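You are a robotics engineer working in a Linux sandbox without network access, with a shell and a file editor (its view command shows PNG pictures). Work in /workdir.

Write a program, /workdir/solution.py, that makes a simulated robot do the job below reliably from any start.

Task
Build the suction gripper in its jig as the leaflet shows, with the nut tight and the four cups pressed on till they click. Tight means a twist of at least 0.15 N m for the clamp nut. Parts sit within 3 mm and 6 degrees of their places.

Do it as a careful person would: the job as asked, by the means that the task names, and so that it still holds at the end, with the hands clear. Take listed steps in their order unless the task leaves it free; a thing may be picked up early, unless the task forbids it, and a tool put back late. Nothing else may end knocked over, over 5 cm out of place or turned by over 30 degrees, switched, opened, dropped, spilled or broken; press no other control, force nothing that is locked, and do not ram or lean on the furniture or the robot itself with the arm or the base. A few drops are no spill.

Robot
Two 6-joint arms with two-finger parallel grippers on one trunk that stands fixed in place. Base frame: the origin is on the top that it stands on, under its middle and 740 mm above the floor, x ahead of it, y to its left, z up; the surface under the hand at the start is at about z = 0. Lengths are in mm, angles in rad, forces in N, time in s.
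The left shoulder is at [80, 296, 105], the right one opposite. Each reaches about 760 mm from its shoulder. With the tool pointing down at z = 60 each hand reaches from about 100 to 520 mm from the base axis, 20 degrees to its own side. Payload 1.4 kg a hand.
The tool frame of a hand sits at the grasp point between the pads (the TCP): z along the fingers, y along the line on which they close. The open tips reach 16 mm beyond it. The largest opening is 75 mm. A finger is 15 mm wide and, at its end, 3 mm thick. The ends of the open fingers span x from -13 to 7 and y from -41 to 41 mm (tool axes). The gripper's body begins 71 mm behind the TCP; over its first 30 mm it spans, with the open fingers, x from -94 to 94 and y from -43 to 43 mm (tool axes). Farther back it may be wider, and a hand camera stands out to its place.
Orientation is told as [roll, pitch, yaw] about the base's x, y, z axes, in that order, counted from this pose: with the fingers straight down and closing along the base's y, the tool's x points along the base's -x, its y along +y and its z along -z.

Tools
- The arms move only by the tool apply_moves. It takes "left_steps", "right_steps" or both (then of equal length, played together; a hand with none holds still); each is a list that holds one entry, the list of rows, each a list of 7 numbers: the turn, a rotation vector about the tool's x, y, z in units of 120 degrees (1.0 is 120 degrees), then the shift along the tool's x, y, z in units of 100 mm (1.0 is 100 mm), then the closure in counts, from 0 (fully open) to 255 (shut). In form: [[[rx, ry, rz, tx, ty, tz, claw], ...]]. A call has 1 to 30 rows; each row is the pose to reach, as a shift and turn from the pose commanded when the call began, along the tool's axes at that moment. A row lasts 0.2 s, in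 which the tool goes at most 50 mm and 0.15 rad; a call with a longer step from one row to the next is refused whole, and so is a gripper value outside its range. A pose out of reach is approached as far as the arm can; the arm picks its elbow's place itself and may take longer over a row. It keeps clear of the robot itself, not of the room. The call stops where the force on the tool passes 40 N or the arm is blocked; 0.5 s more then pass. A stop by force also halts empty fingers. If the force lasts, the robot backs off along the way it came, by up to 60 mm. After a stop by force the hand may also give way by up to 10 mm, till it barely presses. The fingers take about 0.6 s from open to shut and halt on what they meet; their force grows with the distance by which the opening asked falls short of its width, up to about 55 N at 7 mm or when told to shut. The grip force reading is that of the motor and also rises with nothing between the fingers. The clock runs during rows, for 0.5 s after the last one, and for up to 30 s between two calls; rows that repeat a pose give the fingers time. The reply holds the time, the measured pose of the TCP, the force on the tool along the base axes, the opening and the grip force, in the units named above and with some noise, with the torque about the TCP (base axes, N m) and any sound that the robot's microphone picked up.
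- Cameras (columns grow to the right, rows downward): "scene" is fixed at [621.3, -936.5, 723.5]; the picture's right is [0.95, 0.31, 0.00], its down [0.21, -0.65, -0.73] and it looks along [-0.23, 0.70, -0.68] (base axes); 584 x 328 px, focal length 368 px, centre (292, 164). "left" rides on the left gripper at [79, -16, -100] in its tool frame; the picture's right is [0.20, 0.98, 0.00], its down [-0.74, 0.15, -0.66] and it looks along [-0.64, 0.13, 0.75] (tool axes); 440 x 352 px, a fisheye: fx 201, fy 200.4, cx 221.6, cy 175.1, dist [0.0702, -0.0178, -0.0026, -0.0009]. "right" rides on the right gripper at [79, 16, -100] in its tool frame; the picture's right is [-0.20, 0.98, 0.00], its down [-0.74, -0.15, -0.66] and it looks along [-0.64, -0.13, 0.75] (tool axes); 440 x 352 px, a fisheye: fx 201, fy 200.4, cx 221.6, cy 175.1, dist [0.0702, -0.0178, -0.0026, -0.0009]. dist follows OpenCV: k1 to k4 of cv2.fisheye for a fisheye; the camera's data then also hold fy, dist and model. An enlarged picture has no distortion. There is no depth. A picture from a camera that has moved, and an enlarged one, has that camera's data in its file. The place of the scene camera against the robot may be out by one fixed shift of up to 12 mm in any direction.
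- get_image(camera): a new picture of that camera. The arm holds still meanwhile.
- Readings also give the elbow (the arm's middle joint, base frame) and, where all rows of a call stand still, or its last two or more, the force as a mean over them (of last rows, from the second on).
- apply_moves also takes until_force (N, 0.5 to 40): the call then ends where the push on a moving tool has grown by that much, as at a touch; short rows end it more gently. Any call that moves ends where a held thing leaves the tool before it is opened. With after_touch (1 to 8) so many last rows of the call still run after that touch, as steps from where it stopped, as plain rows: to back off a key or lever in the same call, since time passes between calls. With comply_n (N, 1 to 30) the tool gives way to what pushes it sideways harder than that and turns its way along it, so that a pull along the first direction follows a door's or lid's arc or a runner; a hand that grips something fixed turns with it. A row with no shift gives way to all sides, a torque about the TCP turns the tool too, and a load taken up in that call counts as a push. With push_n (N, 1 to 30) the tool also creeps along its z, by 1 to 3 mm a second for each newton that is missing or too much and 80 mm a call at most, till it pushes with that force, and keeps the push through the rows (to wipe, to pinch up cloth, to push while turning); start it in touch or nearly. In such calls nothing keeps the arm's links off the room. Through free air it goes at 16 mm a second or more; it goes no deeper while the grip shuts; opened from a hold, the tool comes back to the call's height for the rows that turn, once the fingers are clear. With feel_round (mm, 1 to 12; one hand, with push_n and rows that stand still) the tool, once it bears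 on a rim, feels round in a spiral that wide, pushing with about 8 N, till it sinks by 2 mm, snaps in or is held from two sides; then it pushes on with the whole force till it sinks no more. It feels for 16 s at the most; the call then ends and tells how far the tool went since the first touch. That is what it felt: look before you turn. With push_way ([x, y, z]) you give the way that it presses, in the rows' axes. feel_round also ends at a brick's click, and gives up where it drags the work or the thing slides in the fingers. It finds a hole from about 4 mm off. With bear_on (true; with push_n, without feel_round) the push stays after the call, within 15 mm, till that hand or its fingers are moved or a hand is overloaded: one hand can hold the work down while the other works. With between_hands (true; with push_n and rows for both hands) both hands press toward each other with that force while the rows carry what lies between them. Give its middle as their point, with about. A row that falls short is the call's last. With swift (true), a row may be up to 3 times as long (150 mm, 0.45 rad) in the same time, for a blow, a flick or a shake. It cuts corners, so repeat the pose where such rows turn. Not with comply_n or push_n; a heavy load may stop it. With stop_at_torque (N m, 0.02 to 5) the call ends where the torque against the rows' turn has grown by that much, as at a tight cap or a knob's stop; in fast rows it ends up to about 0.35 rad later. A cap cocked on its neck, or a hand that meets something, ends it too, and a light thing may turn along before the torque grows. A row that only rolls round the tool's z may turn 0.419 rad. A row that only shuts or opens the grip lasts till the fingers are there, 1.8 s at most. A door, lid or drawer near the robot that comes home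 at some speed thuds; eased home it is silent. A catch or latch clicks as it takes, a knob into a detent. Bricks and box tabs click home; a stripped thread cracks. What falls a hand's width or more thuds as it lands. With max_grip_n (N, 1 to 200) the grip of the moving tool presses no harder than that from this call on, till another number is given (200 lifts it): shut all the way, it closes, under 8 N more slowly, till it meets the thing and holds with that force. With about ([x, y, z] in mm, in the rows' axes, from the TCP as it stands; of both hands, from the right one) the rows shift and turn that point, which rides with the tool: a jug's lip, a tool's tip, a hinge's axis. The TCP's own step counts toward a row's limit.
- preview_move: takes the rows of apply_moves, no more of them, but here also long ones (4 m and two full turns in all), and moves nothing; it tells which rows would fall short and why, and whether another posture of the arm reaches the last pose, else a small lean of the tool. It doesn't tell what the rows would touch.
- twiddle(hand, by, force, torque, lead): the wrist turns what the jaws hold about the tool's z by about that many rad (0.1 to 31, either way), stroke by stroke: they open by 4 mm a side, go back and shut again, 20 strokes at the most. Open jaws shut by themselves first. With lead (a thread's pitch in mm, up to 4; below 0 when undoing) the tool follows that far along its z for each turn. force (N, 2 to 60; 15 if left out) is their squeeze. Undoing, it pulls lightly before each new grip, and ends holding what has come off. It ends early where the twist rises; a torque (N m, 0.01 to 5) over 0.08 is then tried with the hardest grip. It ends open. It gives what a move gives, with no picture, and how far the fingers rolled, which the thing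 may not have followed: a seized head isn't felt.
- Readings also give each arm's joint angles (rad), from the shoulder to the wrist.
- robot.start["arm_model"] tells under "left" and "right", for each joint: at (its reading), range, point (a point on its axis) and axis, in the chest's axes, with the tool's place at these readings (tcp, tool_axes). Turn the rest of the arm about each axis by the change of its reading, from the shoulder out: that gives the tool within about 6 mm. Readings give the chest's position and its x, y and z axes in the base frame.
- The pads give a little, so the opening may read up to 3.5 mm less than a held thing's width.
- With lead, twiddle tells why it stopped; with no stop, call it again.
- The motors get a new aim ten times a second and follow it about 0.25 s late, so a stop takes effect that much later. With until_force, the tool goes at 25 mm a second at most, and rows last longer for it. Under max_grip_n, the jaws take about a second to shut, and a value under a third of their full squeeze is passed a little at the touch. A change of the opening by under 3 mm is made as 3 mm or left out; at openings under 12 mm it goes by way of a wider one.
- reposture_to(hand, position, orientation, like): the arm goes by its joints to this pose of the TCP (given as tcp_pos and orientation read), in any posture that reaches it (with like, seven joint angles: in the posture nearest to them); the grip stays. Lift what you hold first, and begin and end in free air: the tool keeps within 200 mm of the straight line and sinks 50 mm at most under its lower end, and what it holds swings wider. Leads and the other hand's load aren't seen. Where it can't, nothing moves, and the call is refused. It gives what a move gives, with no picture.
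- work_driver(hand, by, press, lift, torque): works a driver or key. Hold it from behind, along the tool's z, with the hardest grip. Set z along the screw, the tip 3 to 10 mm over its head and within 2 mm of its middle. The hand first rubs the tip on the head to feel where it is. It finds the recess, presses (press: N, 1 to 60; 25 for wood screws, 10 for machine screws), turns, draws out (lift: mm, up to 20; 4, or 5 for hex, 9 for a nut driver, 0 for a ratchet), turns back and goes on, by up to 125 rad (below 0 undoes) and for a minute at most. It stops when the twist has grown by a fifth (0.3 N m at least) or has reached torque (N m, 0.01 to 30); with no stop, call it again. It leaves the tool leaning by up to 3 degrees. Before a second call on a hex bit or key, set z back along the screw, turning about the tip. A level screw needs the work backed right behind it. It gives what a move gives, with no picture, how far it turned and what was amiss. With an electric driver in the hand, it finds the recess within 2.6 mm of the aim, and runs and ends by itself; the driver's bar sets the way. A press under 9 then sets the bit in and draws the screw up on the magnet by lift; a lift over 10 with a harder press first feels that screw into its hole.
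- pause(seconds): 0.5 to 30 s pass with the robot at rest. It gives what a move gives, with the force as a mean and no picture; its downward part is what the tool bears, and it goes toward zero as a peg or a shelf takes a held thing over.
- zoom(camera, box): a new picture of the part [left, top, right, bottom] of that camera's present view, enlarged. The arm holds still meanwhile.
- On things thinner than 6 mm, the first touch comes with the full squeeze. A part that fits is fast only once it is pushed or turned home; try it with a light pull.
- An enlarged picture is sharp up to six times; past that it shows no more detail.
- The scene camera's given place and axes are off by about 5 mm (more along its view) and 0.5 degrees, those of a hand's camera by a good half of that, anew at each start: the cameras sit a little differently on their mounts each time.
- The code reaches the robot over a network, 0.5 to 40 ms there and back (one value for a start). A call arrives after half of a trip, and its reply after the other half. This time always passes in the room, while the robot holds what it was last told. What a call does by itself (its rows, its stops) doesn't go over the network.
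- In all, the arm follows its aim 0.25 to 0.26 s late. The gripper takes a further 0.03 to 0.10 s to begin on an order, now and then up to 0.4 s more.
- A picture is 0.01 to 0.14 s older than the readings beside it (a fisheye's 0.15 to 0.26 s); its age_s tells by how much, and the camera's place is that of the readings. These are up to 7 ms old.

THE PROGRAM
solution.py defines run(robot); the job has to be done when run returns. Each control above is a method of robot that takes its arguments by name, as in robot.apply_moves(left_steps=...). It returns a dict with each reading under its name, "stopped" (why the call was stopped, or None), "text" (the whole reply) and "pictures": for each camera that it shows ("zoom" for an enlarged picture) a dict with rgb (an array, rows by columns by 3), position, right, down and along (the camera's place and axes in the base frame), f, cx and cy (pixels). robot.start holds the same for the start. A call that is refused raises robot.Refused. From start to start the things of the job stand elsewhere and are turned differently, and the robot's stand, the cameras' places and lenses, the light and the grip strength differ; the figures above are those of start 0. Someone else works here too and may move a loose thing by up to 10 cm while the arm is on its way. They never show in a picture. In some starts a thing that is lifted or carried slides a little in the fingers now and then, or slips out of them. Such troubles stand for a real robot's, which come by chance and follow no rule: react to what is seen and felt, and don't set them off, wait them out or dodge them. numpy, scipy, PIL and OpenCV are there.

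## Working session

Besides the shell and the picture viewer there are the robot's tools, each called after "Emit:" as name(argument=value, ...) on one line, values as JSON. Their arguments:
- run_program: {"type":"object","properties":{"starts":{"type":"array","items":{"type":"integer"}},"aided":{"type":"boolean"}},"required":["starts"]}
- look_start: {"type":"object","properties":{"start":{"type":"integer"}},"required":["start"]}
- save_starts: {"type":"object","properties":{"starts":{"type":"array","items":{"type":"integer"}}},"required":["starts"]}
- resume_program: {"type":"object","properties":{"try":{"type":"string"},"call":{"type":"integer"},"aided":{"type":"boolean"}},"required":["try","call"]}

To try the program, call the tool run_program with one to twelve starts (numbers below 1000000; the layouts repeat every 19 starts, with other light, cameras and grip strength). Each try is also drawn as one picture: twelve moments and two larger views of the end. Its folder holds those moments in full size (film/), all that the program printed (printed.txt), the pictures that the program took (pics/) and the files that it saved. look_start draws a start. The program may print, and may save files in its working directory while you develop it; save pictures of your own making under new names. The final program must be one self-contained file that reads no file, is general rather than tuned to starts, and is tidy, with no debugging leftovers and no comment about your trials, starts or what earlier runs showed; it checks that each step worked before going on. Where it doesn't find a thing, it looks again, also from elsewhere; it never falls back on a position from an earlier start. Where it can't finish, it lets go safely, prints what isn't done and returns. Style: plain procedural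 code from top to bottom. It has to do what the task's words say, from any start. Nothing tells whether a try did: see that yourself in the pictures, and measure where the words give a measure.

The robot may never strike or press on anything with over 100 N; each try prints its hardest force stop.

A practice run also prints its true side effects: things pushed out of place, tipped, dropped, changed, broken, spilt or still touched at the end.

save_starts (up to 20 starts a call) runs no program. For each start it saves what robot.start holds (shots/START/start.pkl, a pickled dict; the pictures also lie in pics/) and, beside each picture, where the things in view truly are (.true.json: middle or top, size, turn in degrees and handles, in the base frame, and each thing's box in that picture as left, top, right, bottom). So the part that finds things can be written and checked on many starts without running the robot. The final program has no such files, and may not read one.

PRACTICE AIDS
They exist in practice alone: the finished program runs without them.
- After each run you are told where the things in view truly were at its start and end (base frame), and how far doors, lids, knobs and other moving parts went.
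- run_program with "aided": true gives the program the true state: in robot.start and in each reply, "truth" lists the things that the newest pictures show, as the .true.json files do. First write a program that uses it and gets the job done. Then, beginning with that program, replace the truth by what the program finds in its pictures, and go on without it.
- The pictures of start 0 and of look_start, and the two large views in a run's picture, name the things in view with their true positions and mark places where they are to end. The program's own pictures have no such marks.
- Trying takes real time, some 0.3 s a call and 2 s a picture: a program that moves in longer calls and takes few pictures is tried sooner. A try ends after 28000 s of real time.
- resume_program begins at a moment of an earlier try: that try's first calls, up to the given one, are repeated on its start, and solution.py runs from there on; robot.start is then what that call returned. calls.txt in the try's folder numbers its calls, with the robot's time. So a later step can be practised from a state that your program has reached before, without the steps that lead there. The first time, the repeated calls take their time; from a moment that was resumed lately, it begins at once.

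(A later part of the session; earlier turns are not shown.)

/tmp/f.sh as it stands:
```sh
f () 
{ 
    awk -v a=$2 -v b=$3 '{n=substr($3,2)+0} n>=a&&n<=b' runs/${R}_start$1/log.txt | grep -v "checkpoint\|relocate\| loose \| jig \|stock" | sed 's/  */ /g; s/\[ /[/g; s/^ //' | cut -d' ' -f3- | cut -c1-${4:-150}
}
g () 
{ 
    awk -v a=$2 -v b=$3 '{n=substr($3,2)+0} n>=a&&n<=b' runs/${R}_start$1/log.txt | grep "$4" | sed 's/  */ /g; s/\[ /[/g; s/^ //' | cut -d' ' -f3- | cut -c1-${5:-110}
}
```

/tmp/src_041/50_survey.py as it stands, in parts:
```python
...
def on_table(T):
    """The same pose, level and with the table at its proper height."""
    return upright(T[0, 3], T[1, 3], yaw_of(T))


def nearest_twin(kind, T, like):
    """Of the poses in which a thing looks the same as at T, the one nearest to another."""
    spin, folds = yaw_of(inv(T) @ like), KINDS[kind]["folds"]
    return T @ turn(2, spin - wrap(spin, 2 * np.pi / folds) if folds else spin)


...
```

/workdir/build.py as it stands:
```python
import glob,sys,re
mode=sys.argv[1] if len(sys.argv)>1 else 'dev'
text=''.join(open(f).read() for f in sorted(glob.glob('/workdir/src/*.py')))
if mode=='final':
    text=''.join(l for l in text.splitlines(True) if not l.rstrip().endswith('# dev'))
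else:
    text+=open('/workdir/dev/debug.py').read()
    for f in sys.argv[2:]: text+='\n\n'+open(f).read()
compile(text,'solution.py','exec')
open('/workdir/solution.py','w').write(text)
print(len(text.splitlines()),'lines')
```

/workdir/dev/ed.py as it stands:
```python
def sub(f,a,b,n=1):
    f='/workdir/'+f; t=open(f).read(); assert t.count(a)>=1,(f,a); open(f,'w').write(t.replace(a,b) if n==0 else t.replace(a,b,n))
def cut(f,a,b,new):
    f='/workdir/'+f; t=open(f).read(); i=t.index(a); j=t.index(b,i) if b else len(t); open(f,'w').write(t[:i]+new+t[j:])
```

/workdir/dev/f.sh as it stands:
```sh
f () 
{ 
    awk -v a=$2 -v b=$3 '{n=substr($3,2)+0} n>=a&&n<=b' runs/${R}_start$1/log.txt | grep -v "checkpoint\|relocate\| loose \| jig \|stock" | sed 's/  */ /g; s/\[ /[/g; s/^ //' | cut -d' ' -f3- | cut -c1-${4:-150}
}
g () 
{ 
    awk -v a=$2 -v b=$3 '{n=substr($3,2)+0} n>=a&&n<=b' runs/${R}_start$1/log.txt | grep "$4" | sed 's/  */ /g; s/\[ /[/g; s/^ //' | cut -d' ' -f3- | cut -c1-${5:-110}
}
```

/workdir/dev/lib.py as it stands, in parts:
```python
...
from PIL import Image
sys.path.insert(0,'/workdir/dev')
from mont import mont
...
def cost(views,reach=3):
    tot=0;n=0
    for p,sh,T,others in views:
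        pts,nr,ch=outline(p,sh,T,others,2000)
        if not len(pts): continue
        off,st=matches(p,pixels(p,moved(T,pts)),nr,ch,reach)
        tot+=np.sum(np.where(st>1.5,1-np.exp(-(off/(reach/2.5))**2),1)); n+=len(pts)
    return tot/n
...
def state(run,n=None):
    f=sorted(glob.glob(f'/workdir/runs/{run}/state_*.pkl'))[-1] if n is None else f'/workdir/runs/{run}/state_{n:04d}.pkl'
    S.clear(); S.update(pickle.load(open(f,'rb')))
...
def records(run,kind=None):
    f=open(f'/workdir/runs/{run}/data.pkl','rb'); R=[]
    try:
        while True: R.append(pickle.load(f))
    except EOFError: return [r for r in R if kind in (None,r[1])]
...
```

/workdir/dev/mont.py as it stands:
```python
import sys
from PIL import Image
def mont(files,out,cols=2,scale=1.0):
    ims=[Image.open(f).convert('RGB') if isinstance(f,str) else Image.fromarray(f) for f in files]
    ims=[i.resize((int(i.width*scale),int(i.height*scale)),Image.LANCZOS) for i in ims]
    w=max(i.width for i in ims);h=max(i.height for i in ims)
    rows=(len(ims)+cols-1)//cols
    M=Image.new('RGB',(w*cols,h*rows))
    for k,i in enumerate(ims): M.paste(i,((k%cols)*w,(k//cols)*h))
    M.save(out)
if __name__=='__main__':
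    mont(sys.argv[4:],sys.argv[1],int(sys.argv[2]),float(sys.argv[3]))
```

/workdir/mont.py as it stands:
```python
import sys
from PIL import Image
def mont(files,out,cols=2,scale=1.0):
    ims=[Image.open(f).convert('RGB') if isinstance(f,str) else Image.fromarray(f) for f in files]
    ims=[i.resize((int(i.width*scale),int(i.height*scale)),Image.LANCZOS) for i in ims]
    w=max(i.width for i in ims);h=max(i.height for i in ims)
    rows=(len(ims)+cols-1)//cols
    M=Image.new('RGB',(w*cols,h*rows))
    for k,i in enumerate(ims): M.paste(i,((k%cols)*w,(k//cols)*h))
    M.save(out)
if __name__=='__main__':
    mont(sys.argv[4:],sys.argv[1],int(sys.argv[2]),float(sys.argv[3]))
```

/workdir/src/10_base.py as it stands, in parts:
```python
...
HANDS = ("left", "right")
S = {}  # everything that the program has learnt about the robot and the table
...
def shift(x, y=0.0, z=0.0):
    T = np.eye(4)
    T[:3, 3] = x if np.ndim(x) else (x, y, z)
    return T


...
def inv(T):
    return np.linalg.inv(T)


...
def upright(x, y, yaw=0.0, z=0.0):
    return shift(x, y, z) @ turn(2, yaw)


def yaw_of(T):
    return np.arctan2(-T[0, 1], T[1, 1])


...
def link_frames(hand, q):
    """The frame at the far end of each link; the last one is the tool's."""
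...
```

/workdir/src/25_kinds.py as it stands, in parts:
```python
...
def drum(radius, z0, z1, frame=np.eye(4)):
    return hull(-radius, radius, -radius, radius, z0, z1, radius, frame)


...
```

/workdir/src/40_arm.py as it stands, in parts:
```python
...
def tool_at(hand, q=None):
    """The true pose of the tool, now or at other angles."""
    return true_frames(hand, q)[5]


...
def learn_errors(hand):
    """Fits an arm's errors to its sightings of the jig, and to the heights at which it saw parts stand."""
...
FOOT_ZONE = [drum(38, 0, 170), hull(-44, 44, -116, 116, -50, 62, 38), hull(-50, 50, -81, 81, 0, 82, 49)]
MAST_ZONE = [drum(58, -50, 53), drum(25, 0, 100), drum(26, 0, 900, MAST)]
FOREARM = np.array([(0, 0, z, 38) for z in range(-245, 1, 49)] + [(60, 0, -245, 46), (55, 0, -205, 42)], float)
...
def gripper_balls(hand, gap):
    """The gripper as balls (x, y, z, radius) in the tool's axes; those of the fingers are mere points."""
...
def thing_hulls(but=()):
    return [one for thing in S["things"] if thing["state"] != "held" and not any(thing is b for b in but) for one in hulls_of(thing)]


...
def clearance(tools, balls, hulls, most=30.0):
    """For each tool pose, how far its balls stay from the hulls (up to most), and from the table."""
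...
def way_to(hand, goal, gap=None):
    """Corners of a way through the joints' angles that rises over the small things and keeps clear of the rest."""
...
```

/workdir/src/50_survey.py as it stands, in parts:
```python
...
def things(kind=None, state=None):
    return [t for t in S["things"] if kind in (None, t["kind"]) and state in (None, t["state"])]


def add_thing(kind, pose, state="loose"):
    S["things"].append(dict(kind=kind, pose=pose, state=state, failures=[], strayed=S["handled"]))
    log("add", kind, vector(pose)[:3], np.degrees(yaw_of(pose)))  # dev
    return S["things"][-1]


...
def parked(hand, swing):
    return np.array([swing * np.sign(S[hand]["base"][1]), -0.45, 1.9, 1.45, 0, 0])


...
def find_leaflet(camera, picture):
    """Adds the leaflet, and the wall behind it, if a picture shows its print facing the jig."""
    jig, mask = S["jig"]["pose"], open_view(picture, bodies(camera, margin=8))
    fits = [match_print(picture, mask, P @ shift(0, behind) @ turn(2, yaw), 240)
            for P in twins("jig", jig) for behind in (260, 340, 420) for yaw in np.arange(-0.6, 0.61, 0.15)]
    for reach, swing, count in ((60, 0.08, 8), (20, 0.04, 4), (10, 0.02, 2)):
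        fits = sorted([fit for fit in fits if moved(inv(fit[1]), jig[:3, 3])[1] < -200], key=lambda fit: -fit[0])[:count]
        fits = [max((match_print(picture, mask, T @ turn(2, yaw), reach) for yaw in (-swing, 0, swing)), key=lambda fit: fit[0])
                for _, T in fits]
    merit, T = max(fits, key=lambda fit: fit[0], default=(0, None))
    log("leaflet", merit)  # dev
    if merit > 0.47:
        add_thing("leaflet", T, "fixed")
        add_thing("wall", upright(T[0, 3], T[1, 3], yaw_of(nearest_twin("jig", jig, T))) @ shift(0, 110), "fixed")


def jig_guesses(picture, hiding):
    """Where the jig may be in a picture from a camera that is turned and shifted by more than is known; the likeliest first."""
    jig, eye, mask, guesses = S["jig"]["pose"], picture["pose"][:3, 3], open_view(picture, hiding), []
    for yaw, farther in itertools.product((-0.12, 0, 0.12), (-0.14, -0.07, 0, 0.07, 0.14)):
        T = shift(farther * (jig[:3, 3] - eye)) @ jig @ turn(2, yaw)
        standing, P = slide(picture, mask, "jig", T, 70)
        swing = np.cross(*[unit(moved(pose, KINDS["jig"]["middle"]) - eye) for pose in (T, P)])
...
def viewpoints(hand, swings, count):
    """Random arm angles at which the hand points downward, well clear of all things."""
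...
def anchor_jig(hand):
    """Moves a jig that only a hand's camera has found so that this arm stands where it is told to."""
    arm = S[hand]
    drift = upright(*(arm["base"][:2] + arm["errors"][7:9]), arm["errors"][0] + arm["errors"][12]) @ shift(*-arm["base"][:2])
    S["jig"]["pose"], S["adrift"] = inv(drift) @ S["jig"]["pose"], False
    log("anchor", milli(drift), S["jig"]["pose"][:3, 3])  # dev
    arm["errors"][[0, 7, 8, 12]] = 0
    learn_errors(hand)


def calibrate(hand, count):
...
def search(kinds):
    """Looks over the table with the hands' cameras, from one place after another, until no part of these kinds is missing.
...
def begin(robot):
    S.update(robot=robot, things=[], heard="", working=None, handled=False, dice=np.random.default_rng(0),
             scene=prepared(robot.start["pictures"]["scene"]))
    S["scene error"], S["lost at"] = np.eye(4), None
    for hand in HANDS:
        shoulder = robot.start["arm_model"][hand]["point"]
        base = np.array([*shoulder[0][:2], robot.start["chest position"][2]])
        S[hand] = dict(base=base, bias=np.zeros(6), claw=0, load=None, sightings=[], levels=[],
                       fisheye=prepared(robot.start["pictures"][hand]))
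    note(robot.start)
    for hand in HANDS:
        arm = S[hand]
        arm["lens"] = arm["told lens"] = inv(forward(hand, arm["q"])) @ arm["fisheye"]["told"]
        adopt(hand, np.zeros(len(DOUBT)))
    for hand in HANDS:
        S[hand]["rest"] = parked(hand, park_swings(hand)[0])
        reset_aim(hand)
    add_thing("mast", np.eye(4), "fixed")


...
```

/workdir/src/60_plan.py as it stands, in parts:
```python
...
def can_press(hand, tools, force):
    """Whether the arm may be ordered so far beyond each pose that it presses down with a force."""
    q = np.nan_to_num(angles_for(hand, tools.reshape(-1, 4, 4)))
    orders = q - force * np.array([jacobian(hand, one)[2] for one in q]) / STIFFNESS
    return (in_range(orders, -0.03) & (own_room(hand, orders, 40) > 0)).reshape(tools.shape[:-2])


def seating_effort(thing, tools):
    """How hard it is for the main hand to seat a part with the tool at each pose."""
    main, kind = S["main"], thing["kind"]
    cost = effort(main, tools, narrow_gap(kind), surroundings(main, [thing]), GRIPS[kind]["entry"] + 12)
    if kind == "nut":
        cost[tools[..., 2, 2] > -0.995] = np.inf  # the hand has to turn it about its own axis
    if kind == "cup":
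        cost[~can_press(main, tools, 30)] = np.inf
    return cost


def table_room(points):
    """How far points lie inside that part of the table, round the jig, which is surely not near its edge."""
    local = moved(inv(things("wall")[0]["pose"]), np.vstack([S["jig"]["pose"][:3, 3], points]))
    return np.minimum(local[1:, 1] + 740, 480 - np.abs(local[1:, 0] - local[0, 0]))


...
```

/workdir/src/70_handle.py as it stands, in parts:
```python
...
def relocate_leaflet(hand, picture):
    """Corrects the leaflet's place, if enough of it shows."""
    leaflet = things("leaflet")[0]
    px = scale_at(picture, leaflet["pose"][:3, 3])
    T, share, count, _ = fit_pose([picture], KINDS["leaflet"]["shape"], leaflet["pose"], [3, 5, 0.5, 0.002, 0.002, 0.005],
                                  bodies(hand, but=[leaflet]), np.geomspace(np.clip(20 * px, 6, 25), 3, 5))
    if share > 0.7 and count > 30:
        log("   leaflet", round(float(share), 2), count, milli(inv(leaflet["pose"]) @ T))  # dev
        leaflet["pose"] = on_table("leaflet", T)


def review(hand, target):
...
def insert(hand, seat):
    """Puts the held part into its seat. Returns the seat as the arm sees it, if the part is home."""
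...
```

```bash
cd /workdir && cat > /tmp/e.py <<'E'
import sys; sys.path.insert(0,'/workdir/dev')
from ed import *
sub('src/50_survey.py','''        add_thing("leaflet", T, "fixed")
        add_thing("wall", upright(T[0, 3], T[1, 3], yaw_of(nearest_twin("jig", jig, T))) @ shift(0, 110), "fixed")
''','''        add_thing("leaflet", T, "fixed")
        add_thing("wall", T, "fixed")
        place_wall()


def place_wall():
    """The wall runs behind the leaflet, square to the jig."""
    T = things("leaflet")[0]["pose"]
    things("wall")[0]["pose"] = upright(T[0, 3], T[1, 3], yaw_of(nearest_twin("jig", S["jig"]["pose"], T))) @ shift(0, S["to wall"])
''')
sub('src/50_survey.py','''    arm["errors"][[0, 7, 8, 12]] = 0
    learn_errors(hand)
''','''    arm["errors"][[0, 7, 8, 12]] = 0
    learn_errors(hand)
    place_wall()
''')
sub('src/70_handle.py','''        leaflet["pose"] = on_table("leaflet", T)
''','''        leaflet["pose"] = on_table("leaflet", T)
        place_wall()
''')
sub('src/50_survey.py','''    S["scene error"], S["lost at"] = np.eye(4), None
''','''    S["scene error"], S["lost at"], S["to wall"] = np.eye(4), None, 100.0
''')
E
python3 /tmp/e.py
cat > /tmp/a.py <<'E'
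exec(open('/workdir/dev/lib.py').read())
def log(*a): pass
for run in ['043_start216','043_start222','045_start233','043_start223','045_start244']:
  for tw in (110,100,85):
    state(run); S['to wall']=tw; place_wall(); S['dice']=np.random.default_rng(1)
    S['right']['q']=parked('right',1.5); S['left']['load']=None; S['left']['gap']=75
    goals=viewpoints('left',(-1.2,0.4),400)[:6]
    rests=np.array([parked('left', swing) + [0, out, -out, 0, 0, 0] for out in (0, 0.65) for swing in (1.5, 0.9, 2.2, 0.3)])
    room,_=clearance(tool_at('left', rests), gripper_balls('left', 75), thing_hulls(),99.)
    res=[];t=time.time()
    for r in rests[room>15]:
        ok=0
        for g in goals:
            S['left']['q']=g; ok+= way_to('left',r,75) is not None
        res.append(ok)
    print(run,tw,room.round(),res,round(time.time()-t))
E
python3 /tmp/a.py
```

```text
043_start216 110 [  81.   59.   99.   59.  -46. -107.   99.  -89.] [6, 6, 6, 6, 6] 6
043_start216 100 [  71.   49.   99.   49.  -56. -117.   99.  -99.] [6, 6, 6, 6, 6] 4
043_start216 85 [  56.   34.   99.   34.  -71. -132.   99. -114.] [6, 6, 6, 6, 6] 4
043_start222 110 [  74.   56.   99.   54.  -55. -110.   99.  -92.] [6, 6, 6, 6, 6] 4
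043_start222 100 [  64.   46.   99.   44.  -65. -120.   99. -102.] [6, 6, 6, 6, 6] 4
043_start222 85 [  49.   31.   99.   29.  -80. -135.   99. -117.] [6, 6, 6, 6, 6] 6
045_start233 110 [  66.   46.   99.   48.  -60. -120.   99. -100.] [6, 6, 6, 6, 6] 4
045_start233 100 [  56.   36.   99.   38.  -70. -130.   99. -110.] [6, 6, 6, 6, 6] 5
045_start233 85 [  41.   21.   99.   23.  -85. -145.   99. -125.] [6, 6, 6, 6, 6] 7
043_start223 110 [ 94.  71.  99.  74. -34. -96.  99. -73.] [6, 6, 6, 6, 6] 3
043_start223 100 [  84.   61.   99.   64.  -44. -106.   99.  -83.] [6, 6, 6, 6, 6] 3
043_start223 85 [  69.   46.   99.   49.  -59. -121.   99.  -98.] [6, 6, 6, 6, 6] 4
045_start244 110 [ 99.  99.  99.  99.  50. -10.  99.   9.] [6, 6, 6, 6, 6, 6] 1
045_start244 100 [ 99.  99.  99.  99.  40. -20.  99.  -1.] [6, 6, 6, 6, 6, 6] 2
045_start244 85 [ 99.  99.  99.  99.  25. -35.  99. -16.] [6, 6, 6, 6, 6, 6] 2
```

```bash
cd /workdir && for r in 041_start202 043_start216 043_start217 042_start211 044_start214 044_start217; do echo $r; grep "leaflet\|add jig" runs/$r/log.txt | head -7 | sed 's/  */ /g' | cut -d' ' -f4- | cut -c1-100; done
```

```text
041_start202
#38 add jig [ 357.04 -154.45 0. ] 134.33709094606596
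#38 leaflet 0.9083338430230047 [0.91 0.91 0.91 0.88 0.87 0.59 0.54 0.51 0.49 0.49 0.48 0.46 0.42 0.3
#38 add leaflet [623.44 106.73 0. ] -43.454581329455266
#151 leaflet 0.73 47 [ 0.16 -8.15 -0.21 0.03 -0.31 2.33]
leaflet 0.82 56 [ 0.03 1.46 0.03 -0.05 -0.39 1.12]
leaflet 0.75 118 [ 0.08 -1.36 0.01 0.07 0.09 0.38]
043_start216
#38 add jig [ 356.72 -203.08 0. ] 137.68906566089726
#38 leaflet 1.053638751654662 [1.05 1.02 1.02 1.02 1.02 1.02 1.02 1.02 1.01 0.61 0.6 0.38 0.36 0.36 
#38 add leaflet [567.62 51.16 0. ] -47.47543297403733
#165 leaflet 1.0 50 [-0.18 7.56 0.16 -0.24 0.58 -1.6 ]
#234 leaflet 0.8 41 [-0. -5.37 -0.05 0.07 0.31 -2.27]
#444 leaflet 1.0 42 [-0. 1.9 0.04 -0.06 -0.14 0.4 ]
leaflet 1.0 37 [ 0.01 -3.63 -0.03 0.05 -0.48 3.52]
043_start217
#44 add jig [ 357.29 -202.29 0. ] 136.33827484001904
#44 leaflet 0.9973486990955239 [1. 1. 0.67 0.65 0.64 0.64 0.63 0.48 0.47 0.45 0.44 0.41 0.35 0.33 0.
#44 add leaflet [536.22 131.01 0. ] -48.566050322855084
#114 leaflet 0.71 40 [ 0.05 -5.88 -0.11 0.17 0.22 -0.72]
#157 leaflet 0.97 32 [ 1.26 -5.24 -0.07 0.11 0.2 -0.66]
#182 leaflet 0.97 35 [ 0.88 6.23 0.19 -0.28 0.38 -1.1 ]
#202 leaflet 0.97 66 [ 3.59 -1.85 -0.2 0.15 0.37 -1.42]
042_start211
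#20 add jig [ 365.34 -211.88 0. ] 135.00188065546277
#20 leaflet 0.39453434402292425 [0.39 0.38 0.38 0.31 0.29 0.28 0.28 0.27 0.27 0.25 0.25 0.23 0.23 0.
#38 leaflet 0.38993393491815637 [0.39 0.36 0.33 0.3 0.29 0.28 0.27 0.27 0.27 0.26 0.25 0.23 0.22 0.2
#41 leaflet 0.9571563962258791 [ 0.96 0.85 0.81 0.71 0.65 0.62 0.61 0.61 0.59 0.58 0.54 0.52 0.48 0.
#41 add leaflet [568.29 71.69 0. ] -40.85670629933451
044_start214
#39 add jig [ 353.44 -204.5 0. ] 135.22740562812706
#39 leaflet 0.6684551239013672
#39 add leaflet [613.03 20.79 -0. ] -44.77259437187294
#203 leaflet 1.0 76 [-5.62 -2.09 0.03 -0.18 0.54 -3.99]
#214 leaflet 0.95 99 [ 2.27 -4.16 -0.12 0.21 -0.33 2.04]
#218 leaflet 0.97 36 [ 0.03 -10.94 -0.14 0.21 0.16 -0.78]
#240 leaflet 1.0 117 [-1.73 1.97 0.43 0.14 0.46 -0.75]
044_start217
#44 add jig [ 357.5 -202.86 0. ] 136.28457436570372
#44 leaflet 0.5542277097702026
#44 add leaflet [535.96 135.98 0. ] -47.72613020021206
```

```bash
cd /workdir && cat > /tmp/e.py <<'E'
import sys; sys.path.insert(0,'/workdir/dev')
from ed import *
sub('src/50_survey.py','''    """The wall runs behind the leaflet, square to the jig."""''','''    """The wall runs behind the leaflet, square to the jig; to be safe it is taken as a finger's width nearer."""''')
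sub('src/50_survey.py','''@ shift(0, S["to wall"])''','''@ shift(0, 92)''')
sub('src/50_survey.py','''    S["scene error"], S["lost at"], S["to wall"] = np.eye(4), None, 100.0
''','''    S["scene error"], S["lost at"] = np.eye(4), None
''')
sub('src/60_plan.py','local[1:, 1] + 740','local[1:, 1] + 722')
E
python3 /tmp/e.py; python3 build.py dev; cat dev/sum.sh; for s in 233 234 239; do echo $s; grep -c "" runs/045_start$s/log.txt; grep "HEARD\|RESYNC\|RETRY\|UNLOAD\|FORGET\|NOT \|FAILED\|no way\|no grip\|rake\|lost" runs/045_start$s/log.txt | grep -v "snap\|torque grew" | sed 's/  */ /g' | cut -d' ' -f4- | cut -c1-140; done
```

```text
2361 lines
#!/bin/bash
# sum.sh run [n]: notable lines of every start of a run
for d in /workdir/runs/$1_*; do echo "== $(basename $d) $(tail -1 $d/log.txt | awk '{print $1"s real",$2"s"}') $(tail -1 $d/printed.txt | cut -c1-100)"
grep -h "INSPECT\|UNLOAD\|FORGET\|HEARD\|RESYNC\|no way\|NOT HELD\|anchor\|to \[\|LOST\|RETRY\|NOT THERE\|raked" $d/log.txt | grep -v "heard: snap\|torque grew" | sed 's/  */ /g; s/^ //' | cut -d' ' -f3- | cut -c1-140 | uniq -f1 | head -${2:-8}; done
233
658
lost cup []
SECOND LOOK FAILED cup
lost cup [array([-49.75, 31.27])]
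234
643
239
720
HEARD right hand out of reach, approached as far as the arm can: row 5 (row 5: the arm would meet the robot's body; short by 8.0 mm and 0.03
RESYNC None [ 0.07 11.86 10.12 14.04 4.64 -10.37]
HEARD right hand out of reach, approached as far as the arm can: row 4 (row 4: the arm would meet the robot's body; short by 4.0 mm and 0.01
RESYNC None [ 0.55 12.86 8.13 15.94 5.63 -7.6 ]
HEARD right hand out of reach, approached as far as the arm can: row 4 (row 4: the arm would meet the robot's body; short by 25.0 mm and 0.1
RESYNC None [-4.74 13.03 9.26 14.12 2.84 -9.93]
UNLOAD cup 38.2
```

```bash
cd /workdir && source dev/f.sh; R=045; n=$(grep -m1 "UNLOAD" runs/045_start239/log.txt | awk '{print substr($3,2)}'); echo $n; f 239 $((n-28)) $((n+45)) 150; grep "plan cup" runs/045_start234/log.txt | cut -c1-120
```

```text
734
#708 measure cup 0.75 [-0.43 0.17 0.07] z 0.7 0
#708 second [-0.73 -0.74 -0.23 0. ]
#710 settle [0.6] [-0.07 4.51 0.59 -4.18 4.7 2. ]
#717 closed 28.0 [-2.7 0.67 -1.21 2.44 -6.7 0.15] [-2.56 0.01 -1.21 1.26 -6.41 1.27]
#721 miss 3.23
#724 settle [0.7, 0.6] [-1.79 -0.93 2.88 -5.18 1.57 -0.78]
#725 in hand 0.68 [-0.02 -0.08 0.08 -0.74 0.13 -0.07] 664
#725 miss 0.62
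#725 hover [0.65 -0.57 14.59 -1.76 -29.49 -4.56] [0.2 0. 0. ]
#726 sunk [-0.09 -1.12 2.89 -5.06 16.6 -6.27] [-0.4 0.4 0.2]
#727 down [1.41 -0.03 1.48 -1.45 -6.75 -1.75] [1.1 -0.7 3.1]
#729 HEARD right hand out of reach, approached as far as the arm can: row 5 (row 5: the arm would meet the robot's body; short by 8.0 mm and 0.035 rad
#729 RESYNC None [0.07 11.86 10.12 14.04 4.64 -10.37]
#731 HEARD right hand out of reach, approached as far as the arm can: row 4 (row 4: the arm would meet the robot's body; short by 4.0 mm and 0.017 rad
#731 RESYNC None [0.55 12.86 8.13 15.94 5.63 -7.6 ]
#733 HEARD right hand out of reach, approached as far as the arm can: row 4 (row 4: the arm would meet the robot's body; short by 25.0 mm and 0.105 ra
#733 RESYNC None [-4.74 13.03 9.26 14.12 2.84 -9.93]
#734 UNLOAD cup 38.2
#738 in hand 0.72 [0.04 -0.11 -0.02 -0.49 1. -0.01] 510
#740 put [-0.91 0.35 0.83 -2.12 5.45 2.03]
#743 plan cup [436.58 -67.78] right cost 0.6 tilt 12 to None
#745 leaflet 0.93 69 [2.49 -7.64 -0.24 0.22 0.26 -2.47]
#746 measure cup 0.94 [-0.1 -0.09 0.21] z 0.84 0
#749 measure cup 0.88 [0.09 0.09 -0.09] z 0.51 0
#749 second [-0.09 0.16 -0.31 0. ]
#751 settle [0.8] [-1.05 2.3 -0.07 -0.33 5.85 0.03]
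#758 closed 28.5 [0.83 -0.11 0.68 2.22 8.19 0.58] [0.65 -0. 1.22 -0.13 10.23 -0.6 ]
#761 miss 3.25
#766 settle [0.6, 1.0, 0.7, 0.5] [2.1 0.38 2.4 -1.55 6.92 1.24]
#767 in hand 0.86 [0.06 -0.11 0.05 -0.59 0.29 0.02] 699
#767 miss 0.75
#770 settle [0.7, 0.6, 0.5] [2.21 -0.23 2.06 -1.38 6.96 1.47]
#771 in hand 0.81 [0.05 -0.14 0.01 -0.51 0.23 0.05] 705
#771 miss 0.77
#771 hover [0.19 -0.2 15.15 27.42 -2.31 0.12] [0.3 -1.4 -0.4]
#772 sunk [0.47 -0.84 3.24 -19.61 2.09 -0.97] [-0.3 0. 0.3]
#773 down [0.05 0.1 1.66 6.53 0.54 0.29] [1.5 -0.8 3.8]
#774 HEARD heard: snap
#778 inspect cup 0.99 [0.18 -0.22 0.7 -3.7 -0.96 3.63]
 916  984 #531 plan cup [ 498.55 -299.12] right cost 0.2 tilt 12 to None
 961 1036 #564 plan cup [ 608.91 -253.15] right cost 1.0 tilt 24 to None
1014 1088 #595 plan cup [ 671.47 -327.5 ] right cost 2.7 tilt 35 to None
1096 1153 #630 plan cup [ 777.88 -361.17] right cost 9.2 tilt 59 to [ 497.09 -485.83]
1129 1198 #654 plan cup [ 497.64 -485.  ] right cost 0.2 tilt 12 to None
```

```bash
cd /workdir && cat > /tmp/a.py <<'E'
exec(open('/workdir/dev/lib.py').read())
import glob
for run in ['045_start239']:
    state(run,734)
    R=records(run,'send')
    for r in R:
        if r[0] in (727,728,729,730,731,732,733,774):
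            rows=r[3]; h=r[2]
            F=link_frames(h,rows); balls=gripper_balls(h,40); balls[balls[:, 0] > 25, 3] -= 7
            feet = [(shift(*S[side]["base"][:2]) @ T, half, rounding) for side in HANDS for T, half, rounding in FOOT_ZONE]
            print(r[0],'q',r[4],'deep',rows[len(rows)//2])
            print('   feet',clearance(F[5],balls,feet)[0].round(),'mast',clearance(F[5],balls,MAST_ZONE)[0].round(),'fore',(clearance(F[2], FOREARM, MAST_ZONE)[0] - 8).round(),'upper',clearance(inv(F[1]) @ F[5], balls, [drum(72, -264, 45)])[0].round())
E
python3 /tmp/a.py; grep -h "#729 HEARD\|#731 HEARD\|#733 HEARD" runs/045_start239/log.txt | cut -c1-420
```

```text
727 q [ 0.28 -0.57  2.49  0.46  0.18  0.29] deep [ 0.28 -0.58  2.52  0.43  0.16  0.28]
   feet [30. 30. 30. 30.] mast [30. 30. 30. 30.] fore [22. 22. 22. 22.] upper [30. 30. 30. 30.]
728 q [ 0.28 -0.57  2.49  0.46  0.18  0.3 ] deep [ 0.28 -0.5   2.58  0.73  0.15  0.29]
   feet [30. 30. 30. 19.  9.  9.  9. 24. 30. 30. 30. 30.] mast [30. 30. 30. 30. 30. 30. 30. 30. 30. 30. 30. 30.] fore [22. 22. 22. 22. 22. 22. 22. 22. 22. 22. 22. 22.] upper [30. 30. 30. 27. 22. 22. 22. 30. 30. 30. 30. 30.]
729 q [ 0.28 -0.55  2.5   0.48  0.18  0.29] deep [ 0.28 -0.47  2.62  0.83  0.14  0.29]
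   feet [30. 30. 29. 14.  4.  5.  5.  5.  4. 14. 29. 30. 30. 30. 30.] mast [30. 30. 30. 30. 30. 30. 30. 30. 30. 30. 30. 30. 30. 30. 30.] fore [22. 22. 22. 22. 22. 22. 22. 22. 22. 22. 22. 22. 22. 22. 22.] upper [30. 30. 30. 25. 17.  8.  8.  8. 17. 25. 30. 30. 30. 30. 30.]
731 q [ 0.29 -0.55  2.5   0.48  0.19  0.29] deep [ 0.29 -0.46  2.65  0.91  0.14  0.28]
   feet [30. 30. 18.  4.  5.  0.  0.  0.  5.  4. 18. 30. 30. 30. 30.] mast [30. 30. 30. 30. 30. 30. 30. 30. 30. 30. 30. 30. 30. 30. 30.] fore [22. 22. 22. 22. 22. 22. 22. 22. 22. 22. 22. 22. 22. 22. 22.] upper [30. 30. 27. 18.  7. -5. -5. -5.  7. 18. 27. 30. 30. 30. 30.]
733 q [ 0.28 -0.55  2.5   0.47  0.19  0.28] deep [ 0.29 -0.44  2.67  0.97  0.13  0.28]
   feet [30. 30. 12.  4.  4. -5. -5. -5.  4.  4. 12. 30. 30. 30. 30.] mast [30. 30. 30. 30. 30. 30. 30. 30. 30. 30. 30. 30. 30. 30. 30.] fore [22. 22. 22. 22. 22. 22. 22. 22. 22. 22. 22. 22. 22. 22. 22.] upper [ 30.  30.  24.  12.  -1. -15. -15. -15.  -1.  12.  24.  30.  30.  30.  30.]
774 q [ 0.19 -0.05  1.95  1.03 -0.04  0.02] deep [ 0.19  0.02  2.01  1.05 -0.02  0.02]
   feet [30. 30. 30. 30. 30. 30. 30. 30.] mast [30. 30. 30. 30. 30. 30. 30. 30.] fore [22. 22. 22. 22. 22. 22. 22. 22.] upper [30. 30. 30. 30. 30. 30. 30. 30.]
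1291 1400 #729 HEARD right hand out of reach, approached as far as the arm can: row 5 (row 5: the arm would meet the robot's body; short by 8.0 mm and 0.035 rad)
1296 1402 #731 HEARD right hand out of reach, approached as far as the arm can: row 4 (row 4: the arm would meet the robot's body; short by 4.0 mm and 0.017 rad)
1300 1404 #733 HEARD right hand out of reach, approached as far as the arm can: row 4 (row 4: the arm would meet the robot's body; short by 25.0 mm and 0.105 rad)
```

```bash
cd /workdir && cat > /tmp/a.py <<'E'
import glob,re,collections
res=collections.defaultdict(list)
for f in sorted(glob.glob('/workdir/runs/0[34][0-9]_start*/log.txt')):
    if int(f.split('/')[-2][:3])<36: continue
    tilt=None;down=None
    for l in open(f):
        m=re.search(r'plan (\w+) .* tilt (\d+) to None',l)
        if m: tilt=int(m.group(2)) if m.group(1)=='cup' else None; down=None
        n=re.search(r'#(\d+)',l)
        if not n: continue
        n=int(n.group(1))
        if tilt is not None and ('  down' in l or 'wiggled' in l): down=n
        if tilt is not None and 'snap' in l and down is not None: res[tilt].append(n-down); tilt=None
        if tilt is not None and 'UNLOAD' in l: res[tilt].append('U' if down else 'u'); tilt=None
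for t in sorted(res): print(t,collections.Counter(res[t]))
E
python3 /tmp/a.py
```

```text
0 Counter({1: 1, 2: 1})
12 Counter({1: 56, 2: 5, 'u': 4})
24 Counter({1: 16, 2: 8, 'u': 1})
35 Counter({2: 7, 'U': 1, 1: 1})
45 Counter({'U': 3, 1: 1})
```

```bash
cd /workdir && cat > /tmp/e.py <<'E'
import sys; sys.path.insert(0,'/workdir/dev')
from ed import *
sub('src/60_plan.py','''        cost[~can_press(main, tools, 30)] = np.inf
''','''        cost[tools[..., 2, 2] > -0.78] += 6  # a slanting wrist gives way under the push
        cost[~can_press(main, tools, 30)] = np.inf
''')
E
python3 /tmp/e.py; python3 build.py dev
```

```text
2362 lines
```

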